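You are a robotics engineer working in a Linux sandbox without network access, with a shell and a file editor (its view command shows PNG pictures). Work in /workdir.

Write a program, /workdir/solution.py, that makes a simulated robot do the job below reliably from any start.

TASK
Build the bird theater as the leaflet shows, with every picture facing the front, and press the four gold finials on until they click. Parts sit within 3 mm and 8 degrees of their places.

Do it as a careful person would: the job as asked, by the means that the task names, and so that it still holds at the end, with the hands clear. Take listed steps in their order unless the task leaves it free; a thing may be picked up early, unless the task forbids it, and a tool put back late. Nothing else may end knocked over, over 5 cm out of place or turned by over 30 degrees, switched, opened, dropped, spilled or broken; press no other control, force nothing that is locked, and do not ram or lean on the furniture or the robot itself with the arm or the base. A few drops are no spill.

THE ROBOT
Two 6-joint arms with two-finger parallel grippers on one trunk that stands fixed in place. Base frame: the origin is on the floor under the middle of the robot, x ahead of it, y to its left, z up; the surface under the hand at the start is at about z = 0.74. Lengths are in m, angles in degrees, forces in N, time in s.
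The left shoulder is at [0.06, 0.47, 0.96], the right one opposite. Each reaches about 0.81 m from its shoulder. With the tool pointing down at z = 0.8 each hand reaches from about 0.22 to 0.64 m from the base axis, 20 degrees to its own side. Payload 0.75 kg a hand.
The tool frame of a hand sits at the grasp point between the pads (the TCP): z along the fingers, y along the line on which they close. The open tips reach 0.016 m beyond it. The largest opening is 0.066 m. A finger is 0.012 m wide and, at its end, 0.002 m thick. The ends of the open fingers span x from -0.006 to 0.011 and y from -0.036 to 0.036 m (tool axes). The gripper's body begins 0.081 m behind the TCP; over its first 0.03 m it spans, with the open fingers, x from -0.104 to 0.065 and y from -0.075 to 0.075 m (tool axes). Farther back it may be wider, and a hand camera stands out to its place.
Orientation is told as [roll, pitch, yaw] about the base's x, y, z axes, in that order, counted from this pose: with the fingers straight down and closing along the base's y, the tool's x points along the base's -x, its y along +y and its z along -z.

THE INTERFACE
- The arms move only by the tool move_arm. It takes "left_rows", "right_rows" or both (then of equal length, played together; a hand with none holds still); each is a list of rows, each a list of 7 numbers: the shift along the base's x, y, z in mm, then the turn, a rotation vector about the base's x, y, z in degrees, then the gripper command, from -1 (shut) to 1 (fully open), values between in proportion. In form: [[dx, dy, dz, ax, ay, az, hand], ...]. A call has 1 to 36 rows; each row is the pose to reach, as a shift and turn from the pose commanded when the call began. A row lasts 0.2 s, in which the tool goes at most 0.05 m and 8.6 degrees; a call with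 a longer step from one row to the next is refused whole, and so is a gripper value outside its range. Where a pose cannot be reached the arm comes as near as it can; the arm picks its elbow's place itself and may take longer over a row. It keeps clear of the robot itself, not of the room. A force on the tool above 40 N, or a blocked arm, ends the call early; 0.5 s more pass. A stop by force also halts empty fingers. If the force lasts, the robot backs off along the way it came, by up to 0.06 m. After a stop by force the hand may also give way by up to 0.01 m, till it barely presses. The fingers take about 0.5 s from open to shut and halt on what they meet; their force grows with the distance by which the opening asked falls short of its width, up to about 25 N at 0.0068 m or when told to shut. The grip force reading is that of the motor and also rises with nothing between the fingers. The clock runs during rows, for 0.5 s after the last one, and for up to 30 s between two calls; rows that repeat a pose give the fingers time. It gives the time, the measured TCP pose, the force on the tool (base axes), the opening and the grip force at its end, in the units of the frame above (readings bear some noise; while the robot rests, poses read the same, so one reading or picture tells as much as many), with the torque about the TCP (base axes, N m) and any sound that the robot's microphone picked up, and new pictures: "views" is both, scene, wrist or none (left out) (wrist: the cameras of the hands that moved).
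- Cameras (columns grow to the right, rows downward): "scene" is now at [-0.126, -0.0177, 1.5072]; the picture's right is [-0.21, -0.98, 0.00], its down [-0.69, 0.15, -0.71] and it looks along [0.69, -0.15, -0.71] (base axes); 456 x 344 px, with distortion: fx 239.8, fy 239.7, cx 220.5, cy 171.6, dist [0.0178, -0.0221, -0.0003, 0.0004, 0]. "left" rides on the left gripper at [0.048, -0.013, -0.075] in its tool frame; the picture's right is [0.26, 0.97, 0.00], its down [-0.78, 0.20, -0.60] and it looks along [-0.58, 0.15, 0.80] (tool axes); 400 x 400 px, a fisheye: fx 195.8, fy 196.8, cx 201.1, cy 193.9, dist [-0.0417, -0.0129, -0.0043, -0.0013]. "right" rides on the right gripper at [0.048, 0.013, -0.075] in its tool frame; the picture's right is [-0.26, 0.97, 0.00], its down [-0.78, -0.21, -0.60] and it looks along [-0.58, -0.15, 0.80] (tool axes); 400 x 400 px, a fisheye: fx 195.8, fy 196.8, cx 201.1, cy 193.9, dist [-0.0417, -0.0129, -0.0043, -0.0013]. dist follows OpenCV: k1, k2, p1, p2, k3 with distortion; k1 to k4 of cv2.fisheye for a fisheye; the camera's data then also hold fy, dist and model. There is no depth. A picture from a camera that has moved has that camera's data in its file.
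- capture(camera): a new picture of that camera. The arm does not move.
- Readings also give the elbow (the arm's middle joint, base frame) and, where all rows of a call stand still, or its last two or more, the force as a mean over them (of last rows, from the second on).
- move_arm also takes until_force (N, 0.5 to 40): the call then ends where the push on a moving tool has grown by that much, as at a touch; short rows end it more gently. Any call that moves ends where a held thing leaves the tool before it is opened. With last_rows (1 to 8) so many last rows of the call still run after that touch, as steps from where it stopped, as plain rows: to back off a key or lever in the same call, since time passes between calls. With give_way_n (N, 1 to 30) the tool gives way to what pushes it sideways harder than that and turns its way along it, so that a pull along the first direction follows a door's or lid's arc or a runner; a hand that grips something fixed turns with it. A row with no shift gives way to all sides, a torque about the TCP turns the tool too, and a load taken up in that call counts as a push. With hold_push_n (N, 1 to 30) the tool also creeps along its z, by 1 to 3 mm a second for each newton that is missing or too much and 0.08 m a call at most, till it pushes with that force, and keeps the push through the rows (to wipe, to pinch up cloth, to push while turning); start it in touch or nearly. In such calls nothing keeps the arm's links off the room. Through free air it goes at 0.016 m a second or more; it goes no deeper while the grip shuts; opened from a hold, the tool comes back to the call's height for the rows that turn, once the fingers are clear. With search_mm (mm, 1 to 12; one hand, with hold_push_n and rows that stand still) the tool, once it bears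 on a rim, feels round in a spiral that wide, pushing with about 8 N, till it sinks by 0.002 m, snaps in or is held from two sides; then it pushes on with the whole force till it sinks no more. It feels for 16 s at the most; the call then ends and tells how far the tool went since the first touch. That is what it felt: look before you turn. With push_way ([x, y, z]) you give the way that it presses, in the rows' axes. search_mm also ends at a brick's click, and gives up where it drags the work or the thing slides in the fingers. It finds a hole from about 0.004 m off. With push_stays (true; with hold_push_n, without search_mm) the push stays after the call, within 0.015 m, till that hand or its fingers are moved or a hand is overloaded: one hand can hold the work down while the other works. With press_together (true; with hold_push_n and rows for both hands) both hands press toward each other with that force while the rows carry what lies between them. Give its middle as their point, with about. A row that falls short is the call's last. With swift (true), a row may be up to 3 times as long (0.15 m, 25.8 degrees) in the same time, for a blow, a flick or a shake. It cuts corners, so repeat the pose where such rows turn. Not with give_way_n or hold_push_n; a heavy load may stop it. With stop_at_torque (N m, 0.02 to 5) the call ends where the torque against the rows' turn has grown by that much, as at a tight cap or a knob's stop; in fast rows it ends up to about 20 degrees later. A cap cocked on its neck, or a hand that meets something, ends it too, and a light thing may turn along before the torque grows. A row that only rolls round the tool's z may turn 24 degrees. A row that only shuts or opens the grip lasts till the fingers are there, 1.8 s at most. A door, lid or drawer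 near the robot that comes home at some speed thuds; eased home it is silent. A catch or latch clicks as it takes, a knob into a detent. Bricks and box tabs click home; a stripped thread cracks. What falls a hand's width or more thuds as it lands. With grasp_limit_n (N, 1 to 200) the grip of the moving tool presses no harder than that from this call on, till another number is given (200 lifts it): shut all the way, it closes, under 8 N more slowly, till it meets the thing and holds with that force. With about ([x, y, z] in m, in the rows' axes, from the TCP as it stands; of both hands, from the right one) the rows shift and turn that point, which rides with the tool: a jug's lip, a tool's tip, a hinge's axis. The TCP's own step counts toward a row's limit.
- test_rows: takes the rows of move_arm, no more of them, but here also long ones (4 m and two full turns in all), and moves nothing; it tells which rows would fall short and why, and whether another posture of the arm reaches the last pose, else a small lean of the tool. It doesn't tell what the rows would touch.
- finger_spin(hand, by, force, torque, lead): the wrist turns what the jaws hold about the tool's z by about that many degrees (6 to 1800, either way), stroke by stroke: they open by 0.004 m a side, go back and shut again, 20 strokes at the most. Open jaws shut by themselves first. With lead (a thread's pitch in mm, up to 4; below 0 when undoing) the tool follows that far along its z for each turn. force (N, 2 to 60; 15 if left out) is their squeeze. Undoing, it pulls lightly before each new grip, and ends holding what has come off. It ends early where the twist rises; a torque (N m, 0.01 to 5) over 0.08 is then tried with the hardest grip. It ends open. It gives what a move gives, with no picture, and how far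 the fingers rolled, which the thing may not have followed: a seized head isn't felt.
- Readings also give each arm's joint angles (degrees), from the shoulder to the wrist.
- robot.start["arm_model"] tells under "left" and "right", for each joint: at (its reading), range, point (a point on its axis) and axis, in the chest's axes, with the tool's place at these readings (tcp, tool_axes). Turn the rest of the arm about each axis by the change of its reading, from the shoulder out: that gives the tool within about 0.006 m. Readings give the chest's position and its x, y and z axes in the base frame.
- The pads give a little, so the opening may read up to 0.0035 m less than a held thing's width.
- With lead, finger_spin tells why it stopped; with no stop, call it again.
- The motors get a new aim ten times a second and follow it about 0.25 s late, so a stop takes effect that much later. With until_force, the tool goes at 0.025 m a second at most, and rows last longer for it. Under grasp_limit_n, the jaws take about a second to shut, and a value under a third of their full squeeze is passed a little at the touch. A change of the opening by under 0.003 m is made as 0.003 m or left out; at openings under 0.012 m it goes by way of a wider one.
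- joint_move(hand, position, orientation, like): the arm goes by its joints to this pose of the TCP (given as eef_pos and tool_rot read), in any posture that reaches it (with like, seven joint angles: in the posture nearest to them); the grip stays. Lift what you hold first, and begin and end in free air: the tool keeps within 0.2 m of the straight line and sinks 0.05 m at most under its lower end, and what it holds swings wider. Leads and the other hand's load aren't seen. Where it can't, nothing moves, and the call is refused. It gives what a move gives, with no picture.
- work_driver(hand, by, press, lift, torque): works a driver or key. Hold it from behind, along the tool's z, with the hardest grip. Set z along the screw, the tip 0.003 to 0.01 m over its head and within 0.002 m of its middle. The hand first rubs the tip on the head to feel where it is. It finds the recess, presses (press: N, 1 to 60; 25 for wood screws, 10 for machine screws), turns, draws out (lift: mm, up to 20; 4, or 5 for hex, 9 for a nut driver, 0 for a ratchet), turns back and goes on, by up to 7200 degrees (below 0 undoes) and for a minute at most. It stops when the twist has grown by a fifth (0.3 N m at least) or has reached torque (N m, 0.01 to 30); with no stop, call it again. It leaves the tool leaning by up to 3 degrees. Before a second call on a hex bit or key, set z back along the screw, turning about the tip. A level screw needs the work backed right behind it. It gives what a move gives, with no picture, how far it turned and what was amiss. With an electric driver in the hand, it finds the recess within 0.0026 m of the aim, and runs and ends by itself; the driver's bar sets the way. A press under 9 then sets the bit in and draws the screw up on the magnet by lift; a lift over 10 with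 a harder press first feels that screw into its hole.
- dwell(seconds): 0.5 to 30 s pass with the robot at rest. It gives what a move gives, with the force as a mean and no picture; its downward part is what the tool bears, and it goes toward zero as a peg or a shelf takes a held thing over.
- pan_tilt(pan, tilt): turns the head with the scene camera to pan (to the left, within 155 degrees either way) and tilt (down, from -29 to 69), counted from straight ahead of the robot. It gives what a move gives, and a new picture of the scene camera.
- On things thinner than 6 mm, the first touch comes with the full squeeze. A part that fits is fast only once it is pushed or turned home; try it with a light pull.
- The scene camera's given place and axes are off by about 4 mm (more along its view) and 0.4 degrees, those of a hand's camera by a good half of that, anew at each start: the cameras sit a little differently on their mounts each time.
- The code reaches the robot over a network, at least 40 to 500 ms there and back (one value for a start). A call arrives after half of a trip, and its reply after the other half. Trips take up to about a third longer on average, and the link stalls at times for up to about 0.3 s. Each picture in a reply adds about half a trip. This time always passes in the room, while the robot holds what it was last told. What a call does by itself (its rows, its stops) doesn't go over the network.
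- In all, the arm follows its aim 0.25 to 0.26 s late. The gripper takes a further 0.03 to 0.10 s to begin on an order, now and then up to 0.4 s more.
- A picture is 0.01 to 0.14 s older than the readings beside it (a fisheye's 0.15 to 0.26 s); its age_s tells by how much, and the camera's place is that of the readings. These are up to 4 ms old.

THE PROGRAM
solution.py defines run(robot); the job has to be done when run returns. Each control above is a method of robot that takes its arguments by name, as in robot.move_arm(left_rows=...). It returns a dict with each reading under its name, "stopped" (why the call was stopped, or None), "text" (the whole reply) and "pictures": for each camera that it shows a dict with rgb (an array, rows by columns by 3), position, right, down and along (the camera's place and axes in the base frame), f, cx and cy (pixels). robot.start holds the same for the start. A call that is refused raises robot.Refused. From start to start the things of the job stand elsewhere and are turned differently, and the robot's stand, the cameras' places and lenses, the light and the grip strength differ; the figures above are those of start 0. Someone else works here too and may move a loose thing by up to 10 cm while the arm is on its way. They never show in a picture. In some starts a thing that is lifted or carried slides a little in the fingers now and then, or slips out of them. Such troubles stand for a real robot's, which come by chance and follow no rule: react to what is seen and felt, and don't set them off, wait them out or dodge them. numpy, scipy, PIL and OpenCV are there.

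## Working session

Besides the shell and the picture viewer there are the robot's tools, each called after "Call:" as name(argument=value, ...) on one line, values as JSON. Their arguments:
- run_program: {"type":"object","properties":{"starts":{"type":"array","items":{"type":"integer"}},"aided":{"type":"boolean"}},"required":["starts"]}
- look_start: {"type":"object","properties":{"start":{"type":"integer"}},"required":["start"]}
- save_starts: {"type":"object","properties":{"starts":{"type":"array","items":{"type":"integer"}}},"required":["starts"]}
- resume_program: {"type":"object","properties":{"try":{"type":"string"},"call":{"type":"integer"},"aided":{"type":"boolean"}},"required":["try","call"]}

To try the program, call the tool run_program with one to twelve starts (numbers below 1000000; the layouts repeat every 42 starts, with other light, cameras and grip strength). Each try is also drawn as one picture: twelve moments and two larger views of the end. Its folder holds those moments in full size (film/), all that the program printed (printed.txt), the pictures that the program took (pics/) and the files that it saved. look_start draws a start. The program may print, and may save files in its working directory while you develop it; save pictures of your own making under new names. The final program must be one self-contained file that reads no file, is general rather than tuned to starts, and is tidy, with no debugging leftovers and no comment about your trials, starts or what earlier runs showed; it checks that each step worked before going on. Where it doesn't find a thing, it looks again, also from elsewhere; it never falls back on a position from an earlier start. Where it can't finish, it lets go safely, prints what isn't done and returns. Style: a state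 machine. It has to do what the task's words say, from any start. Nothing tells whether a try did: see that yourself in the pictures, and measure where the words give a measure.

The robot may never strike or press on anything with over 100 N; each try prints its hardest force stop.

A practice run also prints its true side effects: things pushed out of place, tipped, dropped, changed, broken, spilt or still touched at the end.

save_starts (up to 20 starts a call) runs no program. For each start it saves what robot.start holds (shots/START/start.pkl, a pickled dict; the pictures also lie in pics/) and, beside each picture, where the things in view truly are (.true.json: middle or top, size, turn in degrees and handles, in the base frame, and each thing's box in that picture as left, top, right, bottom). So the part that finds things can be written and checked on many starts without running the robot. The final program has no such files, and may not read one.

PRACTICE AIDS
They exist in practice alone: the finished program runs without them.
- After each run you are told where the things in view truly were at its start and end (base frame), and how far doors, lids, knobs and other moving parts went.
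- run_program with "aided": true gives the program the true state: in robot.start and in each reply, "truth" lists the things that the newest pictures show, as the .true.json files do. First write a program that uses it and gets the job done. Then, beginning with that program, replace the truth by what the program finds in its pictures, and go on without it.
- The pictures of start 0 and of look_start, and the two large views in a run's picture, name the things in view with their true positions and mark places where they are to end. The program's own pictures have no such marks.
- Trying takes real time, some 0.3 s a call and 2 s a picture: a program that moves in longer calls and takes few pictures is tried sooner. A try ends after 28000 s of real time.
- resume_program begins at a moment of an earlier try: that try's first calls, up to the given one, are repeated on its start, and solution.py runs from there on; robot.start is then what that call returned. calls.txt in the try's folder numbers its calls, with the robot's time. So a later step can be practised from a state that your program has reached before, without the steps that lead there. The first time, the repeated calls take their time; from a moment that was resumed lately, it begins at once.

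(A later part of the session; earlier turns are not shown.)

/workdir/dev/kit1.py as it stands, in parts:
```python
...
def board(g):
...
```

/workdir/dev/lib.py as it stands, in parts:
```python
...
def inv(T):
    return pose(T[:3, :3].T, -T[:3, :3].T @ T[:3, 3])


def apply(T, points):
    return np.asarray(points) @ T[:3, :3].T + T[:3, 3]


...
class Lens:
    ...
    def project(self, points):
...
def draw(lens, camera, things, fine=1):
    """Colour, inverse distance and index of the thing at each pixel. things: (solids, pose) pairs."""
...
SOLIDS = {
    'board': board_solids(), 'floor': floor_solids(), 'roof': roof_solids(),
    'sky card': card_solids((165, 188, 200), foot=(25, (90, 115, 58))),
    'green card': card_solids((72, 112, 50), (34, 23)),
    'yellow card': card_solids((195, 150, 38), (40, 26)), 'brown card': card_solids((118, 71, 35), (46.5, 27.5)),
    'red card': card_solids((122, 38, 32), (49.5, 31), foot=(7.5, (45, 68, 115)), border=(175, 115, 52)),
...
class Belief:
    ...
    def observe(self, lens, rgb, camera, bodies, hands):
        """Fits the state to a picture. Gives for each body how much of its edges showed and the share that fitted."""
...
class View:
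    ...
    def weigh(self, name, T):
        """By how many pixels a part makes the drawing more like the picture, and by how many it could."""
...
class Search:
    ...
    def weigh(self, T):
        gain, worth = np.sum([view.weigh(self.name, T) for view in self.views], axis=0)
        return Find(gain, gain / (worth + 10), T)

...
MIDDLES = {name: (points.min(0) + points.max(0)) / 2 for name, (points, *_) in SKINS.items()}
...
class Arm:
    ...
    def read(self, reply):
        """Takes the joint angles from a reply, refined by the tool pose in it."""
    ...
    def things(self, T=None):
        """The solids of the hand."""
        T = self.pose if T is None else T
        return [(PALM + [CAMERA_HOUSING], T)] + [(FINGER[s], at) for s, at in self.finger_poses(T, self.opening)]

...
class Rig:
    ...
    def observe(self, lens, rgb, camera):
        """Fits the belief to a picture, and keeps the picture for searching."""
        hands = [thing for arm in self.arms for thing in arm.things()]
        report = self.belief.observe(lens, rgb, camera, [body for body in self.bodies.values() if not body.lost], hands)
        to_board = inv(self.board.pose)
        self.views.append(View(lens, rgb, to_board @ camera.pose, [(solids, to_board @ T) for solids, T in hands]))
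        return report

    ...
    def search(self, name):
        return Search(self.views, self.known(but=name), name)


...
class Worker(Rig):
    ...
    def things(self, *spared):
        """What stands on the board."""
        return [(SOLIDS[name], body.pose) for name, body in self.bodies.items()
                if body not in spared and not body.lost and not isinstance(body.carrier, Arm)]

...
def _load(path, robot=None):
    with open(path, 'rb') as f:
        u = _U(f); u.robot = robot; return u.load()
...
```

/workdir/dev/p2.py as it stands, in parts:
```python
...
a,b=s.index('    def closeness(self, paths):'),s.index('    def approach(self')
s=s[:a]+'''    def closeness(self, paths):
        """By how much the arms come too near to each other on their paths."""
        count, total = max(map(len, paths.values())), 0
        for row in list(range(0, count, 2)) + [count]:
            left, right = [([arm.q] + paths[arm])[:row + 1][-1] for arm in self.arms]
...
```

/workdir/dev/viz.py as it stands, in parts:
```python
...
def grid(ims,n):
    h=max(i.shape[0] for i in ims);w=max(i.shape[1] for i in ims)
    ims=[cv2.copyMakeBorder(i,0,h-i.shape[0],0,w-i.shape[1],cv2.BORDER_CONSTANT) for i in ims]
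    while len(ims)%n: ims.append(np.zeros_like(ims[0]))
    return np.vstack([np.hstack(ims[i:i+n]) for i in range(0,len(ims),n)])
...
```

Call:
run_program(starts=[142,143,144,146,147,149,150,151,152,153,154,155], aided=true)

```text
start 142: the program ran to its end; ended at 1396 s after 514 calls; force stops 0; side effects: none; picture: runs/026_start142/film.png
truly, at the start (base frame, m): grooved wall middle [0.566, 0.27, 0.793], turned -180.0 degrees; grooved wall middle [0.375, -0.364, 0.793], turned 90.0 degrees; sky card middle [0.54, 0.135, 0.796], turned -90.0 degrees; green hedge card middle [0.48, 0.27, 0.796], turned -90.0 degrees; yellow leaf card middle [0.435, 0.135, 0.796], turned -90.0 degrees; brown leaf card middle [0.355, 0.27, 0.796], turned -90.0 degrees; red curtain card middle [0.329, 0.135, 0.797], turned -90.0 degrees; robin cutout middle [0.335, -0.164, 0.785], turned -90.0 degrees; purple flower cutout middle [0.335, -0.225, 0.78], turned -90.0 degrees; fern cutout middle [0.335, -0.285, 0.778], turned -90.0 degrees; theater roof middle [0.51, -0.23, 0.761], turned -90.0 degrees; gold finial middle [0.397, -0.155, 0.761], turned -90.0 degrees; gold finial middle [0.397, -0.203, 0.761], turned -90.0 degrees; gold finial middle [0.397, -0.251, 0.761], turned -90.0 degrees; theater floor middle [0.445, -0.03, 0.807], turned -90.0 degrees; theater project board middle [0.445, -0.03, 0.755], turned -90.0 degrees
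truly, at the end (base frame, m): grooved wall middle [0.434, 0.034, 0.807], turned -90.0 degrees; grooved wall middle [0.433, -0.099, 0.807], turned 90.0 degrees; brown leaf card middle [0.413, -0.032, 0.806], turned -90.0 degrees; red curtain card middle [0.392, -0.033, 0.806], turned -90.0 degrees; theater roof middle [0.434, -0.032, 0.861], turned -90.0 degrees; gold finial middle [0.489, 0.034, 0.865], turned -148.0 degrees; gold finial middle [0.379, 0.035, 0.865], turned -67.0 degrees; gold finial middle [0.488, -0.1, 0.865], turned -81.0 degrees; gold finial middle [0.378, -0.099, 0.865], turned -67.0 degrees

start 143: the program ran to its end; ended at 1386 s after 534 calls; force stops 0; side effects: none; picture: runs/026_start143/film.png
truly, at the start (base frame, m): grooved wall middle [0.666, 0.32, 0.793], turned -180.0 degrees; grooved wall middle [0.475, -0.314, 0.793], turned 90.0 degrees; sky card middle [0.64, 0.185, 0.796], turned -90.0 degrees; green hedge card middle [0.58, 0.32, 0.796], turned -90.0 degrees; yellow leaf card middle [0.535, 0.185, 0.796], turned -90.0 degrees; brown leaf card middle [0.455, 0.32, 0.796], turned -90.0 degrees; red curtain card middle [0.429, 0.185, 0.797], turned -90.0 degrees; robin cutout middle [0.435, -0.114, 0.785], turned -90.0 degrees; purple flower cutout middle [0.435, -0.175, 0.78], turned -90.0 degrees; fern cutout middle [0.435, -0.235, 0.778], turned -90.0 degrees; theater roof middle [0.61, -0.18, 0.761], turned -90.0 degrees; gold finial middle [0.502, -0.114, 0.758], turned -146.0 degrees; gold finial middle [0.517, -0.163, 0.758], turned 14.0 degrees; gold finial middle [0.497, -0.201, 0.761], turned -90.0 degrees; gold finial middle [0.497, -0.249, 0.761], turned -90.0 degrees; theater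 floor middle [0.545, 0.02, 0.807], turned -90.0 degrees
truly, at the end (base frame, m): grooved wall middle [0.533, 0.084, 0.807], turned -90.0 degrees; grooved wall middle [0.532, -0.048, 0.807], turned 90.0 degrees; yellow leaf card middle [0.532, 0.018, 0.806], turned -91.0 degrees; brown leaf card middle [0.511, 0.018, 0.806], turned -90.0 degrees; red curtain card middle [0.491, 0.018, 0.806], turned -90.0 degrees; fern cutout middle [0.501, -0.011, 0.778], turned -90.0 degrees; theater roof middle [0.532, 0.019, 0.861], turned -90.0 degrees; gold finial middle [0.476, -0.048, 0.865], turned -67.0 degrees; gold finial middle [0.586, -0.049, 0.865], turned -89.0 degrees; gold finial middle [0.587, 0.085, 0.865], turned 4.0 degrees; gold finial middle [0.477, 0.086, 0.865], turned -67.0 degrees

start 144: the program ran to its end; ended at 1214 s after 462 calls; force stops 0; side effects: none; picture: runs/026_start144/film.png
truly, at the start (base frame, m): grooved wall middle [0.566, 0.22, 0.793], turned -180.0 degrees; grooved wall middle [0.375, -0.414, 0.793], turned 90.0 degrees; sky card middle [0.54, 0.085, 0.796], turned -90.0 degrees; green hedge card middle [0.48, 0.22, 0.796], turned -90.0 degrees; yellow leaf card middle [0.435, 0.085, 0.796], turned -90.0 degrees; brown leaf card middle [0.355, 0.22, 0.796], turned -90.0 degrees; red curtain card middle [0.329, 0.085, 0.797], turned -90.0 degrees; robin cutout middle [0.335, -0.214, 0.785], turned -90.0 degrees; purple flower cutout middle [0.335, -0.275, 0.78], turned -90.0 degrees; fern cutout middle [0.335, -0.335, 0.778], turned -90.0 degrees; theater roof middle [0.51, -0.28, 0.761], turned -90.0 degrees; gold finial middle [0.379, -0.207, 0.758], turned -16.0 degrees; gold finial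 middle [0.397, -0.253, 0.761], turned -90.0 degrees; gold finial middle [0.397, -0.301, 0.761], turned -90.0 degrees; gold finial middle [0.397, -0.349, 0.761], turned -90.0 degrees; theater floor middle [0.445, -0.08, 0.807], turned -90.0 degrees
truly, at the end (base frame, m): grooved wall middle [0.432, -0.015, 0.807], turned -91.0 degrees; grooved wall middle [0.431, -0.148, 0.807], turned 90.0 degrees; brown leaf card middle [0.411, -0.082, 0.806], turned -90.0 degrees; red curtain card middle [0.39, -0.081, 0.806], turned -90.0 degrees; theater roof middle [0.431, -0.081, 0.861], turned -91.0 degrees; gold finial middle [0.375, -0.148, 0.865], turned -114.0 degrees; gold finial middle [0.486, -0.015, 0.865], turned -150.0 degrees; gold finial middle [0.376, -0.014, 0.865], turned -66.0 degrees; gold finial middle [0.485, -0.149, 0.865], turned -82.0 degrees; theater floor middle [0.431, -0.081, 0.807], turned -90.0 degrees

start 146: the program ran to its end; ended at 1198 s after 514 calls; force stops 0; side effects: none; picture: runs/026_start146/film.png
truly, at the start (base frame, m): grooved wall middle [0.566, 0.22, 0.793], turned -180.0 degrees; grooved wall middle [0.375, -0.414, 0.793], turned 90.0 degrees; sky card middle [0.54, 0.085, 0.796], turned -90.0 degrees; green hedge card middle [0.48, 0.22, 0.796], turned -90.0 degrees; yellow leaf card middle [0.435, 0.085, 0.796], turned -90.0 degrees; brown leaf card middle [0.355, 0.22, 0.796], turned -90.0 degrees; red curtain card middle [0.329, 0.085, 0.797], turned -90.0 degrees; robin cutout middle [0.335, -0.214, 0.785], turned -90.0 degrees; purple flower cutout middle [0.335, -0.275, 0.78], turned -90.0 degrees; fern cutout middle [0.335, -0.335, 0.778], turned -90.0 degrees; theater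 roof middle [0.51, -0.28, 0.761], turned -90.0 degrees; gold finial middle [0.397, -0.205, 0.761], turned -90.0 degrees; gold finial middle [0.397, -0.253, 0.761], turned -90.0 degrees; gold finial middle [0.397, -0.301, 0.761], turned -90.0 degrees; gold finial middle [0.379, -0.347, 0.758], turned 176.0 degrees; theater floor middle [0.445, -0.08, 0.807], turned -90.0 degrees
truly, at the end (base frame, m): grooved wall middle [0.433, -0.015, 0.807], turned -90.0 degrees; grooved wall middle [0.431, -0.148, 0.807], turned 89.0 degrees; brown leaf card middle [0.411, -0.081, 0.806], turned -91.0 degrees; red curtain card middle [0.39, -0.082, 0.806], turned -91.0 degrees; fern cutout middle [0.399, -0.112, 0.778], turned -91.0 degrees; theater roof middle [0.431, -0.082, 0.861], turned -91.0 degrees; gold finial middle [0.487, -0.015, 0.865], turned -145.0 degrees; gold finial middle [0.377, -0.014, 0.865], turned -61.0 degrees; gold finial middle [0.486, -0.149, 0.865], turned -69.0 degrees; gold finial middle [0.376, -0.148, 0.865], turned 157.0 degrees; theater floor middle [0.431, -0.081, 0.807], turned -91.0 degrees

start 147: the program ran to its end; ended at 1160 s after 496 calls; force stops 0; side effects: none; picture: runs/026_start147/film.png
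truly, at the start (base frame, m): grooved wall middle [0.516, 0.17, 0.793], turned -180.0 degrees; grooved wall middle [0.325, -0.464, 0.793], turned 90.0 degrees; sky card middle [0.49, 0.035, 0.796], turned -90.0 degrees; green hedge card middle [0.43, 0.17, 0.796], turned -90.0 degrees; yellow leaf card middle [0.385, 0.035, 0.796], turned -90.0 degrees; brown leaf card middle [0.305, 0.17, 0.796], turned -90.0 degrees; red curtain card middle [0.279, 0.035, 0.797], turned -90.0 degrees; robin cutout middle [0.285, -0.264, 0.785], turned -90.0 degrees; purple flower cutout middle [0.285, -0.325, 0.78], turned -90.0 degrees; fern cutout middle [0.285, -0.385, 0.778], turned -90.0 degrees; theater roof middle [0.46, -0.33, 0.761], turned -90.0 degrees; gold finial middle [0.347, -0.255, 0.761], turned -90.0 degrees; gold finial middle [0.347, -0.303, 0.761], turned -90.0 degrees; gold finial middle [0.347, -0.351, 0.761], turned -90.0 degrees; gold finial middle [0.347, -0.399, 0.761], turned -90.0 degrees; theater floor middle [0.395, -0.13, 0.807], turned -90.0 degrees
truly, at the end (base frame, m): grooved wall middle [0.388, -0.059, 0.807], turned -90.0 degrees; grooved wall middle [0.389, -0.192, 0.807], turned 90.0 degrees; brown leaf card middle [0.368, -0.126, 0.806], turned -90.0 degrees; red curtain card middle [0.347, -0.125, 0.806], turned -90.0 degrees; theater roof middle [0.388, -0.125, 0.861], turned -90.0 degrees; gold finial middle [0.443, -0.058, 0.865], turned -154.0 degrees; gold finial middle [0.333, -0.058, 0.865], turned -51.0 degrees; gold finial middle [0.443, -0.192, 0.865], turned -81.0 degrees; gold finial middle [0.333, -0.192, 0.865], turned -64.0 degrees; theater floor middle [0.388, -0.125, 0.807], turned -90.0 degrees; theater project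 board middle [0.388, -0.125, 0.755], turned -90.0 degrees

start 149: the program ran to its end; ended at 1368 s after 526 calls; force stops 0; side effects: none; picture: runs/026_start149/film.png
truly, at the start (base frame, m): grooved wall middle [0.516, 0.22, 0.793], turned -180.0 degrees; grooved wall middle [0.325, -0.414, 0.793], turned 90.0 degrees; sky card middle [0.49, 0.085, 0.796], turned -90.0 degrees; green hedge card middle [0.43, 0.22, 0.796], turned -90.0 degrees; yellow leaf card middle [0.385, 0.085, 0.796], turned -90.0 degrees; brown leaf card middle [0.305, 0.22, 0.796], turned -90.0 degrees; red curtain card middle [0.279, 0.085, 0.797], turned -90.0 degrees; robin cutout middle [0.285, -0.214, 0.785], turned -90.0 degrees; purple flower cutout middle [0.285, -0.275, 0.78], turned -90.0 degrees; fern cutout middle [0.285, -0.335, 0.778], turned -90.0 degrees; theater roof middle [0.46, -0.28, 0.761], turned -90.0 degrees; gold finial middle [0.36, -0.217, 0.758], turned 105.0 degrees; gold finial middle [0.347, -0.253, 0.761], turned -90.0 degrees; gold finial middle [0.347, -0.301, 0.761], turned -90.0 degrees; gold finial middle [0.347, -0.349, 0.761], turned -90.0 degrees; theater floor middle [0.395, -0.08, 0.807], turned -90.0 degrees
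truly, at the end (base frame, m): grooved wall middle [0.385, -0.018, 0.807], turned -90.0 degrees; grooved wall middle [0.385, -0.15, 0.807], turned 90.0 degrees; brown leaf card middle [0.365, -0.085, 0.806], turned -90.0 degrees; red curtain card middle [0.343, -0.085, 0.806], turned -90.0 degrees; theater roof middle [0.385, -0.085, 0.861], turned -90.0 degrees; gold finial middle [0.33, -0.151, 0.865], turned -70.0 degrees; gold finial middle [0.44, -0.017, 0.865], turned -153.0 degrees; gold finial middle [0.33, -0.017, 0.865], turned -58.0 degrees; gold finial middle [0.44, -0.151, 0.865], turned -83.0 degrees; theater floor middle [0.385, -0.084, 0.807], turned -90.0 degrees; theater project board middle [0.386, -0.083, 0.755], turned -90.0 degrees

start 150: the program ran to its end; ended at 1314 s after 508 calls; force stops 0; side effects: none; picture: runs/026_start150/film.png
truly, at the start (base frame, m): grooved wall middle [0.566, 0.22, 0.793], turned -180.0 degrees; grooved wall middle [0.375, -0.414, 0.793], turned 90.0 degrees; sky card middle [0.54, 0.085, 0.796], turned -90.0 degrees; green hedge card middle [0.48, 0.22, 0.796], turned -90.0 degrees; yellow leaf card middle [0.435, 0.085, 0.796], turned -90.0 degrees; brown leaf card middle [0.355, 0.22, 0.796], turned -90.0 degrees; red curtain card middle [0.329, 0.085, 0.797], turned -90.0 degrees; robin cutout middle [0.335, -0.214, 0.785], turned -90.0 degrees; purple flower cutout middle [0.335, -0.275, 0.78], turned -90.0 degrees; fern cutout middle [0.335, -0.335, 0.778], turned -90.0 degrees; theater roof middle [0.51, -0.28, 0.761], turned -90.0 degrees; gold finial middle [0.397, -0.205, 0.761], turned -90.0 degrees; gold finial middle [0.378, -0.269, 0.758], turned 19.0 degrees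; gold finial middle [0.397, -0.301, 0.761], turned -90.0 degrees; gold finial middle [0.397, -0.349, 0.761], turned -90.0 degrees; theater floor middle [0.445, -0.08, 0.807], turned -90.0 degrees
truly, at the end (base frame, m): grooved wall middle [0.432, -0.007, 0.807], turned -89.0 degrees; grooved wall middle [0.433, -0.14, 0.807], turned 91.0 degrees; brown leaf card middle [0.412, -0.073, 0.806], turned -90.0 degrees; red curtain card middle [0.392, -0.075, 0.806], turned -90.0 degrees; fern cutout middle [0.402, -0.103, 0.778], turned -89.0 degrees; theater roof middle [0.433, -0.074, 0.861], turned -89.0 degrees; gold finial middle [0.487, -0.006, 0.865], turned -144.0 degrees; gold finial middle [0.378, -0.141, 0.865], turned -113.0 degrees; gold finial middle [0.488, -0.14, 0.865], turned -104.0 degrees; gold finial middle [0.377, -0.007, 0.865], turned -45.0 degrees

start 151: the program ran to its end; ended at 1257 s after 512 calls; force stops 0; side effects: none; picture: runs/026_start151/film.png
truly, at the start (base frame, m): grooved wall middle [0.616, 0.32, 0.793], turned -180.0 degrees; grooved wall middle [0.425, -0.314, 0.793], turned 90.0 degrees; sky card middle [0.59, 0.185, 0.796], turned -90.0 degrees; green hedge card middle [0.53, 0.32, 0.796], turned -90.0 degrees; yellow leaf card middle [0.485, 0.185, 0.796], turned -90.0 degrees; brown leaf card middle [0.405, 0.32, 0.796], turned -90.0 degrees; red curtain card middle [0.379, 0.185, 0.797], turned -90.0 degrees; robin cutout middle [0.385, -0.114, 0.785], turned -90.0 degrees; purple flower cutout middle [0.385, -0.175, 0.78], turned -90.0 degrees; fern cutout middle [0.385, -0.235, 0.778], turned -90.0 degrees; theater roof middle [0.574, -0.197, 0.761], turned 2.0 degrees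; gold finial middle [0.451, -0.135, 0.758], turned 94.0 degrees; gold finial middle [0.467, -0.17, 0.758], turned -102.0 degrees; gold finial middle [0.447, -0.201, 0.761], turned -90.0 degrees; gold finial middle [0.447, -0.249, 0.761], turned -90.0 degrees; theater floor middle [0.495, 0.02, 0.807], turned -90.0 degrees
truly, at the end (base frame, m): grooved wall middle [0.484, 0.084, 0.807], turned -90.0 degrees; grooved wall middle [0.484, -0.048, 0.807], turned 90.0 degrees; yellow leaf card middle [0.484, 0.018, 0.806], turned -90.0 degrees; brown leaf card middle [0.463, 0.018, 0.806], turned -90.0 degrees; red curtain card middle [0.443, 0.017, 0.806], turned -90.0 degrees; fern cutout middle [0.452, -0.011, 0.778], turned -90.0 degrees; theater roof middle [0.484, 0.018, 0.861], turned 90.0 degrees; gold finial middle [0.538, -0.049, 0.865], turned -83.0 degrees; gold finial middle [0.428, -0.048, 0.865], turned -71.0 degrees; gold finial middle [0.539, 0.085, 0.865], turned -149.0 degrees; gold finial middle [0.429, 0.086, 0.865], turned -67.0 degrees

start 152: the program ran to its end; ended at 1332 s after 545 calls; force stops 0; side effects: none; picture: runs/026_start152/film.png
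truly, at the start (base frame, m): grooved wall middle [0.566, 0.32, 0.793], turned -180.0 degrees; grooved wall middle [0.375, -0.314, 0.793], turned 90.0 degrees; sky card middle [0.54, 0.185, 0.796], turned -90.0 degrees; green hedge card middle [0.48, 0.32, 0.796], turned -90.0 degrees; yellow leaf card middle [0.435, 0.185, 0.796], turned -90.0 degrees; brown leaf card middle [0.355, 0.32, 0.796], turned -90.0 degrees; red curtain card middle [0.329, 0.185, 0.797], turned -90.0 degrees; robin cutout middle [0.335, -0.114, 0.785], turned -90.0 degrees; purple flower cutout middle [0.335, -0.175, 0.78], turned -90.0 degrees; fern cutout middle [0.335, -0.235, 0.778], turned -90.0 degrees; theater roof middle [0.51, -0.18, 0.761], turned -90.0 degrees; gold finial middle [0.397, -0.105, 0.761], turned -90.0 degrees; gold finial middle [0.397, -0.153, 0.761], turned -90.0 degrees; gold finial middle [0.397, -0.201, 0.761], turned -90.0 degrees; gold finial middle [0.397, -0.249, 0.761], turned -90.0 degrees; theater floor middle [0.445, 0.02, 0.807], turned -90.0 degrees
truly, at the end (base frame, m): grooved wall middle [0.434, 0.085, 0.807], turned -90.0 degrees; grooved wall middle [0.433, -0.047, 0.807], turned 90.0 degrees; brown leaf card middle [0.413, 0.019, 0.806], turned -90.0 degrees; red curtain card middle [0.392, 0.018, 0.806], turned -90.0 degrees; theater roof middle [0.433, 0.019, 0.861], turned -90.0 degrees; gold finial middle [0.487, -0.048, 0.865], turned -78.0 degrees; gold finial middle [0.377, -0.048, 0.865], turned -69.0 degrees; gold finial middle [0.378, 0.086, 0.865], turned -52.0 degrees
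Trouble: stopped in row 9 (right hand): the held thing left the tool; the commanded pose is now the measured one

start 153: the program ran to its end; ended at 1289 s after 507 calls; force stops 0; side effects: none; picture: runs/026_start153/film.png
truly, at the start (base frame, m): grooved wall middle [0.616, 0.37, 0.793], turned -180.0 degrees; grooved wall middle [0.425, -0.264, 0.793], turned 90.0 degrees; sky card middle [0.59, 0.235, 0.796], turned -90.0 degrees; green hedge card middle [0.53, 0.37, 0.796], turned -90.0 degrees; yellow leaf card middle [0.485, 0.235, 0.796], turned -90.0 degrees; brown leaf card middle [0.405, 0.37, 0.796], turned -90.0 degrees; red curtain card middle [0.379, 0.235, 0.797], turned -90.0 degrees; robin cutout middle [0.385, -0.064, 0.785], turned -90.0 degrees; purple flower cutout middle [0.385, -0.125, 0.78], turned -90.0 degrees; fern cutout middle [0.385, -0.185, 0.778], turned -90.0 degrees; theater roof middle [0.56, -0.13, 0.761], turned -90.0 degrees; gold finial middle [0.447, -0.055, 0.761], turned -90.0 degrees; gold finial middle [0.447, -0.103, 0.761], turned -90.0 degrees; gold finial middle [0.447, -0.151, 0.761], turned -90.0 degrees; gold finial middle [0.447, -0.199, 0.761], turned -90.0 degrees; theater floor middle [0.495, 0.07, 0.807], turned -90.0 degrees
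truly, at the end (base frame, m): grooved wall middle [0.484, 0.134, 0.807], turned -91.0 degrees; grooved wall middle [0.483, 0.001, 0.807], turned 89.0 degrees; yellow leaf card middle [0.483, 0.067, 0.806], turned -91.0 degrees; brown leaf card middle [0.463, 0.067, 0.806], turned -91.0 degrees; red curtain card middle [0.442, 0.067, 0.806], turned -91.0 degrees; fern cutout middle [0.451, 0.038, 0.778], turned -91.0 degrees; theater roof middle [0.484, 0.067, 0.861], turned -91.0 degrees; gold finial middle [0.538, 0.134, 0.865], turned -155.0 degrees; gold finial middle [0.428, 0.135, 0.865], turned -72.0 degrees; gold finial middle [0.537, 0.0, 0.865], turned -82.0 degrees; gold finial middle [0.427, 0.001, 0.865], turned -66.0 degrees

start 154: the program ran to its end; ended at 1593 s after 592 calls; force stops 0; side effects: none; picture: runs/026_start154/film.png
truly, at the start (base frame, m): grooved wall middle [0.616, 0.32, 0.793], turned -180.0 degrees; grooved wall middle [0.425, -0.314, 0.793], turned 90.0 degrees; sky card middle [0.59, 0.185, 0.796], turned -90.0 degrees; green hedge card middle [0.53, 0.32, 0.796], turned -90.0 degrees; yellow leaf card middle [0.485, 0.185, 0.796], turned -90.0 degrees; brown leaf card middle [0.405, 0.32, 0.796], turned -90.0 degrees; red curtain card middle [0.379, 0.185, 0.797], turned -90.0 degrees; robin cutout middle [0.385, -0.114, 0.785], turned -90.0 degrees; purple flower cutout middle [0.385, -0.175, 0.78], turned -90.0 degrees; fern cutout middle [0.385, -0.235, 0.778], turned -90.0 degrees; theater roof middle [0.56, -0.18, 0.761], turned -90.0 degrees; gold finial middle [0.447, -0.105, 0.761], turned -90.0 degrees; gold finial middle [0.447, -0.153, 0.761], turned -90.0 degrees; gold finial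 middle [0.447, -0.201, 0.761], turned -90.0 degrees; gold finial middle [0.467, -0.247, 0.758], turned -142.0 degrees; theater floor middle [0.495, 0.02, 0.807], turned -90.0 degrees
truly, at the end (base frame, m): grooved wall middle [0.483, 0.085, 0.807], turned -90.0 degrees; grooved wall middle [0.482, -0.048, 0.807], turned 90.0 degrees; brown leaf card middle [0.462, 0.018, 0.806], turned -91.0 degrees; red curtain card middle [0.441, 0.018, 0.806], turned -90.0 degrees; theater roof middle [0.482, 0.018, 0.861], turned -90.0 degrees; gold finial middle [0.538, 0.085, 0.865], turned -158.0 degrees; gold finial middle [0.428, 0.086, 0.865], turned -67.0 degrees; gold finial middle [0.537, -0.049, 0.865], turned -84.0 degrees; gold finial middle [0.427, -0.048, 0.865], turned -38.0 degrees
Trouble: the finial 1 is not held as it should be
Trouble: the finial 1 is not held as it should be
Trouble: the finial 1 is not held as it should be
Trouble: the finial 1 is not held as it should be

start 155: the program ran to its end; ended at 1329 s after 492 calls; force stops 0; side effects: none; picture: runs/026_start155/film.png
truly, at the start (base frame, m): grooved wall middle [0.616, 0.22, 0.793], turned -180.0 degrees; grooved wall middle [0.425, -0.414, 0.793], turned 90.0 degrees; sky card middle [0.59, 0.085, 0.796], turned -90.0 degrees; green hedge card middle [0.53, 0.22, 0.796], turned -90.0 degrees; yellow leaf card middle [0.485, 0.085, 0.796], turned -90.0 degrees; brown leaf card middle [0.405, 0.22, 0.796], turned -90.0 degrees; red curtain card middle [0.379, 0.085, 0.797], turned -90.0 degrees; robin cutout middle [0.385, -0.214, 0.785], turned -90.0 degrees; purple flower cutout middle [0.385, -0.275, 0.78], turned -90.0 degrees; fern cutout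 middle [0.385, -0.335, 0.778], turned -90.0 degrees; theater roof middle [0.56, -0.28, 0.761], turned -90.0 degrees; gold finial middle [0.447, -0.205, 0.761], turned -90.0 degrees; gold finial middle [0.447, -0.253, 0.761], turned -90.0 degrees; gold finial middle [0.435, -0.313, 0.758], turned -134.0 degrees; gold finial middle [0.447, -0.349, 0.761], turned -90.0 degrees; theater floor middle [0.495, -0.08, 0.807], turned -90.0 degrees
truly, at the end (base frame, m): grooved wall middle [0.485, -0.016, 0.807], turned -91.0 degrees; grooved wall middle [0.483, -0.148, 0.807], turned 89.0 degrees; yellow leaf card middle [0.483, -0.083, 0.806], turned -91.0 degrees; brown leaf card middle [0.463, -0.082, 0.806], turned -91.0 degrees; red curtain card middle [0.442, -0.082, 0.806], turned -91.0 degrees; fern cutout middle [0.452, -0.111, 0.778], turned -91.0 degrees; theater roof middle [0.483, -0.082, 0.861], turned -91.0 degrees; gold finial middle [0.538, -0.149, 0.865], turned -160.0 degrees; gold finial middle [0.429, -0.014, 0.865], turned -82.0 degrees; gold finial middle [0.428, -0.148, 0.865], turned 155.0 degrees; gold finial middle [0.539, -0.015, 0.865], turned 26.0 degrees
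```

```bash
cd /workdir/runs; for r in 026_start*; do echo "== $r snaps $(grep -c "PRESS True" $r/out.txt)"; grep "TROUBLE\|BADERR\|CLEAR\|REFIT\|REPLY" $r/out.txt | grep -v "heard: snap'\]" | cut -c1-170 | head -24; done
```

```text
== 026_start142 snaps 4
== 026_start143 snaps 4
[319 802s]   REFIT 0.43 0.52 0.17 0.17 0.15 0.16
== 026_start144 snaps 4
== 026_start146 snaps 4
== 026_start147 snaps 4
[14 26s]   REFIT -0.22 -0.17 -0.24
== 026_start149 snaps 4
[292 764s]   REFIT 0.53 0.58 0.46 0.38 0.25 0.27
[495 1293s]   REFIT 0.82 0.83 0.89 0.11 -0.01 -0.08 0.82 0.58
== 026_start150 snaps 4
[477 1231s]   REFIT 0.75 0.76 0.82 0.49 0.13 0.07 0.80 0.78
== 026_start151 snaps 4
== 026_start152 snaps 4
[337 841s]   REPLY stopped in row 9 (right hand): the held thing left the tool; the commanded pose is now the measured one ['stopped in row 9 (right hand): the held thing
[337 841s] TROUBLE 1 stopped in row 9 (right hand): the held thing left the tool; the commanded pose is now the measured one
== 026_start153 snaps 4
== 026_start154 snaps 4
[492 1317s] TROUBLE 1 the finial 1 is not held as it should be
[499 1335s] TROUBLE 2 the finial 1 is not held as it should be
[506 1354s] TROUBLE 3 the finial 1 is not held as it should be
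[526 1412s]   REFIT -0.32 -0.25 -0.32
[545 1475s] TROUBLE 4 the finial 1 is not held as it should be
[564 1520s]   REFIT 0.58 0.66 0.27
== 026_start155 snaps 4
[277 722s]   REFIT 0.51 0.56 0.52 0.26 0.24 0.24
```

```bash
cd /workdir/runs; grep -v " look \|SNAP\|FITS\|stops so far" 026_start152/out.txt | awk -F'[][ ]' '$2>=325 && $2<=375' | cut -c1-170 | head -40; echo; grep -v " look \|SNAP\|stops so far" 026_start154/out.txt | awk -F'[][ ]' '$2>=470 && $2<=570' | cut -c1-170 | head -90
```

```text
[329 820s] STATE choose took 1.8 roof ('left', 0, 1, 92, 119, 119, -16)
[329 820s] STATE choose took 0.0 roof ('right', 0, 3, 24, -127, 127, 0)
[331 828s]   CONFIRM roof 1.05 err 0.4 0.9 -0.8
[333 831s]   CONFIRM roof 0.98 err 0.5 0.9 -0.8
[337 841s]   REPLY stopped in row 9 (right hand): the held thing left the tool; the commanded pose is now the measured one ['stopped in row 9 (right hand): the held thing
[337 841s]   DOUBT
[337 841s]   DOUBT
[337 841s] TROUBLE 1 stopped in row 9 (right hand): the held thing left the tool; the commanded pose is now the measured one
[337 841s] STATE fetch took 0.9 roof 
[339 846s] STATE recover took 0.0 roof 
[339 846s] STATE look_again took 0.0 roof 
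[353 874s] STATE survey took 2.5 roof 
[353 874s]   FIND roof gain 18999 presence 0.78 [  65.58 -200.4    10.94] x [ 1.  0. -0.] z [0. 0. 1.] 2.8s
[353 874s] STATE take_stock took 7.2 roof 
[353 874s] STATE choose took 0.0 roof ('right', 0, 3, 24, -127, 127, 0)
[355 888s]   CONFIRM roof 1.06 err 0.3 0.7 -0.3
[357 891s]   CONFIRM roof 0.99 err 0.4 0.7 -0.4
[361 901s] STATE fetch took 1.0 roof 
[364 906s]   HOLD roof [ 0.5  0.   0.4 -0.1  0.2 -0. ] err -1.0 0.2 -0.1
[364 906s] STATE carry took 5.5 roof 
[367 914s]   HOLD roof [ 0.6  0.1  0.4  0.1  0.2 -0. ] err -0.7 0.1 -0.0
[370 926s]   guide 6 to 12.5 [-0.33 -0.03 12.46 -0.23  0.07  0.02] [-2.9, -3.5, -2.5] 17.0
[371 929s]   guide 4 to 8.0 [ 0.19  0.23  8.71 -0.14 -0.03  0.01] [-0.3, 1.0, 2.3] 17.0
[371 929s] STATE engage took 5.2 roof 
[372 931s]   guide 4 to -2.0 [ 0.55  0.62  0.24  0.18 -0.24  0.07] [1.4, 2.7, 11.9] 17.0
[373 933s] STATE seat took 0.0 roof 
[375 937s] STATE release took 0.0 roof 

[476 1278s]   REPLY None ['heard: snap']
[477 1280s]   PRESS True calls 5 [[0.2, -1.3, 21.5]]
[478 1283s] STATE press took 0.7 finial 2 
[480 1283s]   FITS 0.92 0.88 0.72
[480 1283s] STATE check took 1.7 finial 2 
[480 1283s]   PLACED finial 2 [ 0.4  0.2  0.6  0.1 -0.5  0. ] err 0.1 -0.8 0.3
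[480 1283s] STATE judge took 0.0 finial 1 
[480 1283s] STATE choose took 1.7 finial 1 ('right', -13, 0, 16, 0, 105, 0)
[482 1292s]   CONFIRM finial 1 0.84 err -2.3 0.1 -0.0
[484 1296s]   CONFIRM finial 1 0.75 err -2.8 0.4 -0.0
[488 1307s] STATE fetch took 0.8 finial 1 
[492 1317s]   FITS 0.28 0.02 0.14 0.00 -0.21 -0.30 0.23 0.19
[492 1317s]   HOLD finial 1 [-0.7 -0.  -0.7 -0.  -0.1 -0. ] err -1.1 1.1 -0.7
[492 1317s] TROUBLE 1 the finial 1 is not held as it should be
[492 1317s] STATE carry took 4.2 finial 1 
[493 1325s] STATE recover took 0.0 finial 1 
[496 1328s]   FITS 0.30 0.04 0.16 0.01 -0.21 -0.28 0.26 0.21
[496 1328s]   HOLD finial 1 [-0.6 -0.  -0.9  0.   0.4 -0.1] err -1.0 0.9 0.0
[496 1328s] STATE carry took 3.9 finial 1 
[499 1335s]   FITS 0.25 -0.08 0.02 -0.18 -0.19 -0.23 0.11 0.22
[499 1335s]   HOLD finial 1 [-0.4 -0.  -0.8 -0.   0.5 -0. ] err -1.4 1.0 -0.3
[499 1335s] TROUBLE 2 the finial 1 is not held as it should be
[499 1335s] STATE engage took 3.9 finial 1 
[500 1343s] STATE recover took 0.0 finial 1 
[503 1346s]   FITS 0.31 0.02 0.16 -0.02 -0.25 -0.28 0.23 0.27
[503 1346s]   HOLD finial 1 [-0.7 -0.  -0.7  0.   1.3 -0.1] err -0.8 1.3 -0.5
[503 1346s] STATE carry took 3.8 finial 1 
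[506 1354s]   FITS 0.27 -0.12 -0.06 -0.21 -0.22 -0.21 0.24 0.21
[506 1354s]   HOLD finial 1 [-0.8 -0.  -0.6 -0.   2.  -0. ] err -0.4 0.6 -0.1
[506 1354s] TROUBLE 3 the finial 1 is not held as it should be
[506 1354s] STATE engage took 3.8 finial 1 
[507 1362s] STATE recover took 0.0 finial 1 
[512 1381s] STATE lay_down took 0.6 finial 1 
[512 1381s] STATE look_again took 0.0 finial 1 
[526 1412s] STATE survey took 2.3 finial 1 
[526 1412s]   REFIT -0.32 -0.25 -0.32
[526 1412s]   FIND finial 1 gain 551 presence 0.60 [ -21.07 -170.86    8.29] x [ 0. -0. -1.] z [1.   0.04 0.  ] 3.5s
[526 1412s] STATE take_stock took 5.3 finial 1 
[526 1412s] STATE choose took 0.0 finial 1 ('right', -13, 0, 16, 0, 105, 0)
[530 1431s]   FIND finial 1 gain 858 presence 0.63 [ -21.04 -170.54    8.29] x [ 0. -0. -1.] z [1.   0.04 0.  ] 1.6s
[530 1431s] STATE inspect took 2.4 finial 1 
[530 1431s] STATE choose took 2.1 finial 1 ('right', -13, 0, 16, 0, 105, 0)
[532 1442s]   CONFIRM finial 1 0.81 err -1.4 0.7 -0.1
[534 1445s]   CONFIRM finial 1 0.65 err -1.7 0.7 -0.1
[538 1456s] STATE fetch took 0.8 finial 1 
[542 1467s]   FITS 0.31 0.05 0.09 -0.02 -0.19 -0.29 0.30 0.28
[542 1467s]   HOLD finial 1 [ 0.3  0.   0.1  0.  -0.1 -0. ] err -0.7 1.3 0.1
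[542 1467s] STATE carry took 3.8 finial 1 
[545 1475s]   FITS 0.21 -0.04 0.01 -0.22 -0.21 -0.24 0.15 0.18
[545 1475s]   HOLD finial 1 [ 0.2 -0.   0.2  0.   0.3 -0. ] err -1.1 0.9 0.0
[545 1475s] TROUBLE 4 the finial 1 is not held as it should be
[545 1475s] STATE engage took 3.8 finial 1 
[546 1483s] STATE recover took 0.0 finial 1 
[549 1486s]   FITS 0.47 0.42 0.11 0.06 -0.01 -0.21 0.35 0.22
[549 1486s]   HOLD finial 1 [ 0.8  0.  -0.9  0.   1.3 -0.1] err -0.9 1.9 0.1
[549 1486s] STATE carry took 4.2 finial 1 
[552 1494s]   FITS 0.44 0.42 0.10 0.04 -0.00 -0.18 0.37 0.24
[552 1494s]   HOLD finial 1 [ 0.8  0.1 -1.1  0.1  1.5 -0.1] err -0.8 1.9 -0.1
[554 1504s]   guide 6 to 8.5 [ 0.33  0.11  7.54  0.23 -0.18  0.02] [1.5, 2.0, -1.3] 15.4
[555 1507s]   guide 4 to 4.0 [-0.04  0.18  3.05  0.05  0.14  0.02] [-5.5, -0.1, 2.4] 15.4
[555 1507s] STATE engage took 3.9 finial 1 
[556 1509s]   guide 3 to -2.0 [ 0.67 -0.71  1.6  -0.41 -0.42 -0.02] [-6.9, -0.8, 9.4] 15.4
[560 1516s]   PRESS False calls 3 [[-1.7, 2.6, 10.7]]
[560 1516s] STATE seat took 0.0 finial 1 
[562 1520s] STATE release took 0.0 finial 1 
[564 1520s]   REFIT 0.58 0.66 0.27
[564 1520s] STATE check took 1.8 finial 1 
[564 1520s]   PLACED finial 1 [-0.2 -0.2  2.   0.4  0.1 -0. ] err -1.4 1.7 -1.0
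[564 1520s] STATE judge took 0.0 finial 1 
```

```bash
cd /workdir/dev; export OMP_NUM_THREADS=1; cat > t37.py <<'E'
# t37.py RUN NAME SIZE N.. zoomed picture|model with the part where it is believed to be
from lib import *
from lib import _load
from viz import grid
import sys
def pair(path,name,size=110,scale=4.5):
    w,lens,rgb,cam,truth=_load(path)
    rep=w.observe(lens,rgb.astype(np.float32),cam); print(rep.get(name), w.search(name).weigh(inv(w.board.pose)@w.bodies[name].pose)[:2])
    hands=[t for a in w.arms for t in a.things()]
    dr=draw(lens,cam.pose,[(SOLIDS[n],b.pose) for n,b in w.bodies.items()]+hands,2)[0]
    c=lens.project(apply(inv(cam.pose)@w.bodies[name].pose,MIDDLES[name])[None])[0].round().astype(int)
    c=np.clip(c,size//2,400-size//2)
    f=lambda im:cv2.resize(np.clip(im[c[1]-size//2:c[1]+size//2,c[0]-size//2:c[0]+size//2,::-1],0,255).astype(np.uint8),None,fx=scale,fy=scale,interpolation=cv2.INTER_CUBIC)
    return [f(rgb),f(dr),f(np.dstack([w.views[-1].usable*255]*3))]
if __name__=='__main__':
    ims=[]; size=int(sys.argv[3])
    for n in sys.argv[4:]: ims+=pair('/workdir/runs/%s/obs/%04d.pkl'%(sys.argv[1],int(n)),sys.argv[2],size,400/size)
    cv2.imwrite('../w/a.png',grid(ims,3))
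E
python3 t37.py 026_start154 "finial 1" 130 498 499; sed -n 150,231p src/20_drawing.py
```

```text
(np.float64(0.0), np.float64(0.0)) (np.float64(0.0), np.float64(0.0))
(np.float64(17.151142913214787), np.float64(0.2643121149642148)) (np.float32(29.692087), np.float32(0.08591861))

def along(pixels, normals, steps):
    return pixels[:, None] + np.asarray(steps)[:, None] * normals[:, None]


def summit(before, here, after):
    """Where the parabola through three values has its top, counted from the middle one."""
    return np.clip(0.5 * (before - after) / np.minimum(before - 2 * here + after, -1e-6), -0.5, 0.5)


def free_of_robot(rgb):
    """The pixels that show neither the black robot nor the dark rim of a fisheye picture."""
    soft = cv2.GaussianBlur(rgb, (0, 0), 1.2)
    dark = ((soft.max(2) < 52) & (np.ptp(soft, axis=2) < 12)).astype(np.uint8)
    _, labels, stats, _ = cv2.connectedComponentsWithStats(cv2.morphologyEx(dark, cv2.MORPH_OPEN, np.ones((5, 5))))
    large = (labels > 0) & (stats[labels, cv2.CC_STAT_AREA] > 1200)
    return cv2.dilate(large.astype(np.uint8), np.ones((3, 3))) == 0


def balanced(rgb, drawn, usable):
    """The picture with the drawing's brightness and colour cast."""
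    if usable.sum() < 200:
        return rgb
    return (rgb / np.median((rgb[usable][::7] + 1) / (drawn[usable][::7] + 1), axis=0)).astype(np.float32)


def find_edges(image, usable):
    """Pixels and normals of evenly spaced points on the straight edges of a drawing."""
    gx, gy = cv2.Sobel(image, -1, 1, 0) / 8, cv2.Sobel(image, -1, 0, 1) / 8
    xx, yy, xy = [cv2.GaussianBlur(t.sum(2), (0, 0), 0.8) for t in (gx * gx, gy * gy, gx * gy)]
    strength = np.sqrt((gx * gx + gy * gy).sum(2))
    v, u = np.nonzero((strength > 3.5) & (np.hypot(xx - yy, 2 * xy) > 0.75 * (xx + yy)) & usable)
    angle = 0.5 * np.arctan2(2 * xy[v, u], (xx - yy)[v, u])
    pixels, normals = np.stack([u, v], 1).astype(float), np.stack([np.cos(angle), np.sin(angle)], 1)
    if not 0 < len(pixels) < 32000:
        return pixels[:0], normals[:0]
    before, here, after = sample(strength, along(pixels, normals, (-1, 0, 1))).T
    ridge = np.flatnonzero((here >= before) & (here > after))
    ridge = ridge[np.unique(v[ridge] // 3 * 1000 + u[ridge] // 3, return_index=True)[1]]
    return (pixels + normals * summit(before, here, after)[:, None])[ridge], normals[ridge]


class Edges:
    """Edge points of a drawing, each with the shifts along its normal at which the picture looks alike."""

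    def __init__(self, lens, rgb, usable, drawing, reach, blur):
        drawn, nearness, owners = drawing
        usable = cv2.erode(usable.astype(np.uint8), np.ones((5, 5))) > 0
        wanted = cv2.GaussianBlur(drawn @ OPPONENT.T, (0, 0), np.hypot(blur, 1))
        seen = cv2.GaussianBlur(balanced(rgb, drawn, usable & (owners >= 0)) @ OPPONENT.T, (0, 0), blur)
        self.pixels, self.normals = pixels, normals = find_edges(wanted, usable)
        if not len(pixels):
            return
        sides, each = along(pixels, normals, (-1.2, 1.2)), np.arange(len(pixels))
        near = sample(nearness, sides, cv2.INTER_NEAREST)
        self.owners = sample(owners, sides, cv2.INTER_NEAREST)[each, near.argmax(1)].astype(int)
        self.points = lens.rays(pixels) / np.maximum(near.max(1), 3e-4)[:, None]

        def profile(image, length):
            line = along(pixels, normals, np.arange(-length - 0.5, length + 1))
            aside = normals[:, None, ::-1] * [1.2, -1.2]
            return np.diff(sum(sample(image, line + k * aside) for k in (-1, 0, 1)), axis=1) / 3

        half = max(3, round(2.2 * np.hypot(blur, 1)))
        window = np.sqrt(np.hanning(2 * half + 5)[2:-2])
        a = profile(wanted, half) * window[:, None]
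        b = np.lib.stride_tricks.sliding_window_view(profile(seen, half + reach), 2 * half + 1, axis=1) * window
        ab, aa, bb = np.einsum('ntc,ndct->nd', a, b), (a * a).sum((1, 2))[:, None], (b * b).sum((2, 3)) + 6
        alike = np.clip(ab / np.sqrt(aa * bb), 0, 1) ** 4 * 2 * np.sqrt(aa * bb) / (aa + bb)
        response, steps = ab / bb ** 0.25, np.arange(1 - reach, reach)
        before, here, after = response[:, :-2], response[:, 1:-1], response[:, 2:]
        peaks = (here >= before) & (here > after) & (sample(usable, along(pixels, normals, steps)) > 0.9)
        self.shifts, self.alike = steps + summit(before, here, after), alike[:, 1:-1] * peaks
        self.contrast = np.minimum(np.sqrt(aa[:, 0]) / 25, 1)

    def choose(self, expected, width):
        """For each point the likeliest shift near the expected one, and the trust in it."""
        weights = self.alike * np.exp(-0.5 * ((self.shifts - expected[:, None]) / width[:, None]) ** 2)
        best = np.arange(len(weights)), weights.argmax(1)
        return self.shifts[best], weights[best] / (weights.sum(1) + 0.15)
```

View /workdir/w/a.png

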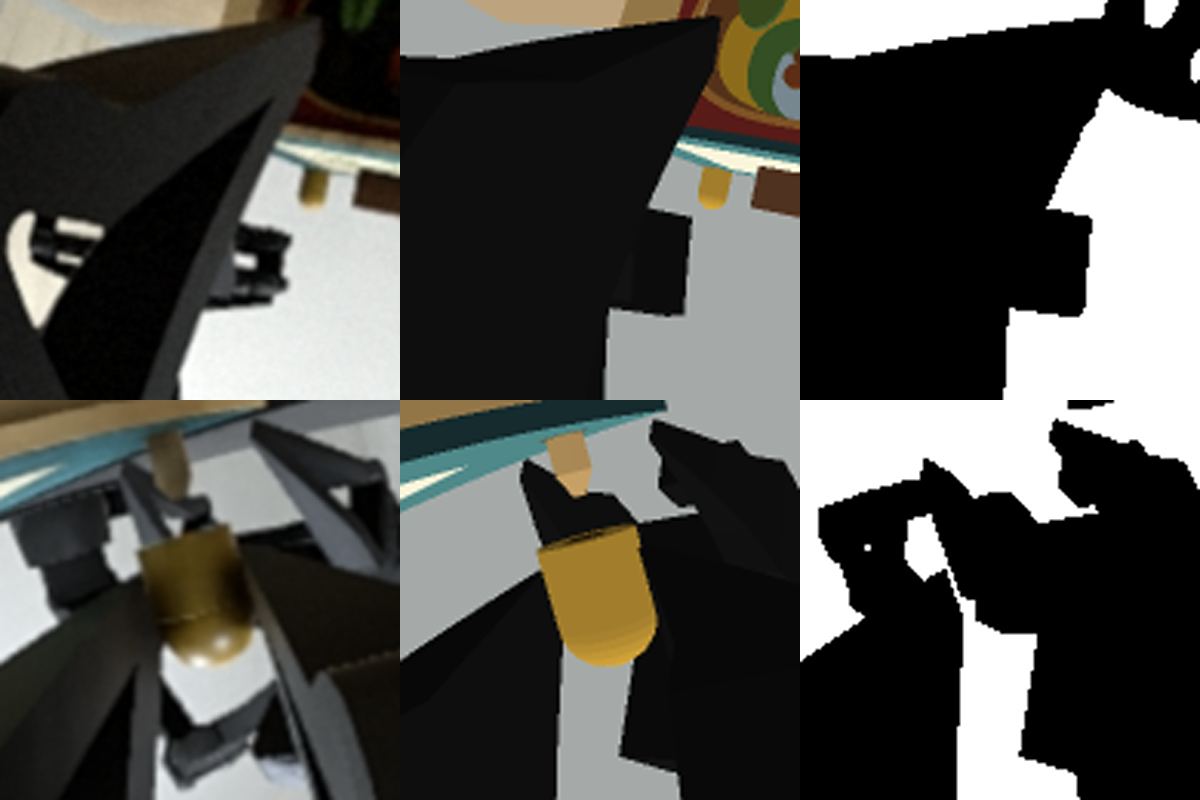

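```bash
cd /workdir/dev; export OMP_NUM_THREADS=1; cat > t38.py <<'E'
from lib import *
from lib import _load
import re,glob,collections
S=collections.defaultdict(list)
for r in sorted(glob.glob('../runs/02[56]_start*')):
    L=open(r+'/out.txt').read().split('\n'); looks=[]; fits=None
    for l in L:
        if ' look ' in l: looks.append(l)
        if 'FITS' in l or 'REFIT' in l: fits=[float(v) for v in l.split(']')[1].split()[1:]]
        m=re.match(r'\[(\d+) \d+s\]   HOLD (.*?) \[',l)
        if m:
            key=m[2].replace(' card','').replace('inial ','')
            c=[re.search(r' %s:(\d+)'%key,x) for x in looks[-2:]]
            S[m[2][:6] if 'finial' in m[2] else m[2]].append((int(c[0][1]) if c[0] else 0,int(c[1][1]) if c[1] else 0,max(fits),r[-3:],m[1]))
for k,v in S.items():
    a=np.array([x[:3] for x in v]); print(k,len(v),'watcher blind %.2f'%(a[:,0]==0).mean(),'holder blind %.2f'%(a[:,1]==0).mean(),'score pct',np.percentile(a[:,2],[0,2,10,50]), [x[2:] for x in sorted(v,key=lambda x:x[2])[:2]])
E
python3 t38.py
```

```text
flower 49 watcher blind 0.00 holder blind 0.00 score pct [0.92 0.93 0.98 1.02] [(0.92, '106', '26'), (0.93, '155', '25')]
fern 48 watcher blind 0.00 holder blind 0.00 score pct [0.9  0.92 0.94 0.97] [(0.9, '132', '49'), (0.92, '129', '48')]
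robin 52 watcher blind 0.00 holder blind 0.00 score pct [0.81 0.82 0.84 0.88] [(0.81, '139', '86'), (0.82, '130', '85')]
wall 2 50 watcher blind 0.00 holder blind 0.00 score pct [0.62 0.63 0.65 0.73] [(0.62, '129', '103'), (0.63, '129', '100')]
wall 1 49 watcher blind 0.00 holder blind 0.00 score pct [0.48 0.52 0.54 0.58] [(0.48, '146', '144'), (0.52, '122', '156')]
sky card 49 watcher blind 0.00 holder blind 0.00 score pct [0.87 0.89 0.91 0.95] [(0.87, '151', '196'), (0.89, '129', '180')]
green card 48 watcher blind 0.00 holder blind 0.00 score pct [0.86 0.86 0.89 0.92] [(0.86, '129', '209'), (0.86, '139', '226')]
yellow card 48 watcher blind 0.00 holder blind 0.00 score pct [0.75 0.78 0.8  0.84] [(0.75, '135', '224'), (0.78, '115', '238')]
brown card 48 watcher blind 0.00 holder blind 0.00 score pct [0.64 0.67 0.7  0.73] [(0.64, '135', '250'), (0.67, '138', '275')]
red card 52 watcher blind 0.00 holder blind 0.00 score pct [0.61 0.62 0.64 0.7 ] [(0.61, '138', '334'), (0.62, '135', '282')]
roof 48 watcher blind 0.00 holder blind 0.00 score pct [0.62 0.67 0.79 0.87] [(0.62, '155', '317'), (0.67, '155', '320')]
finial 205 watcher blind 0.97 holder blind 0.00 score pct [0.21 0.3  0.42 0.62] [(0.21, '154', '545'), (0.25, '154', '499')]
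```

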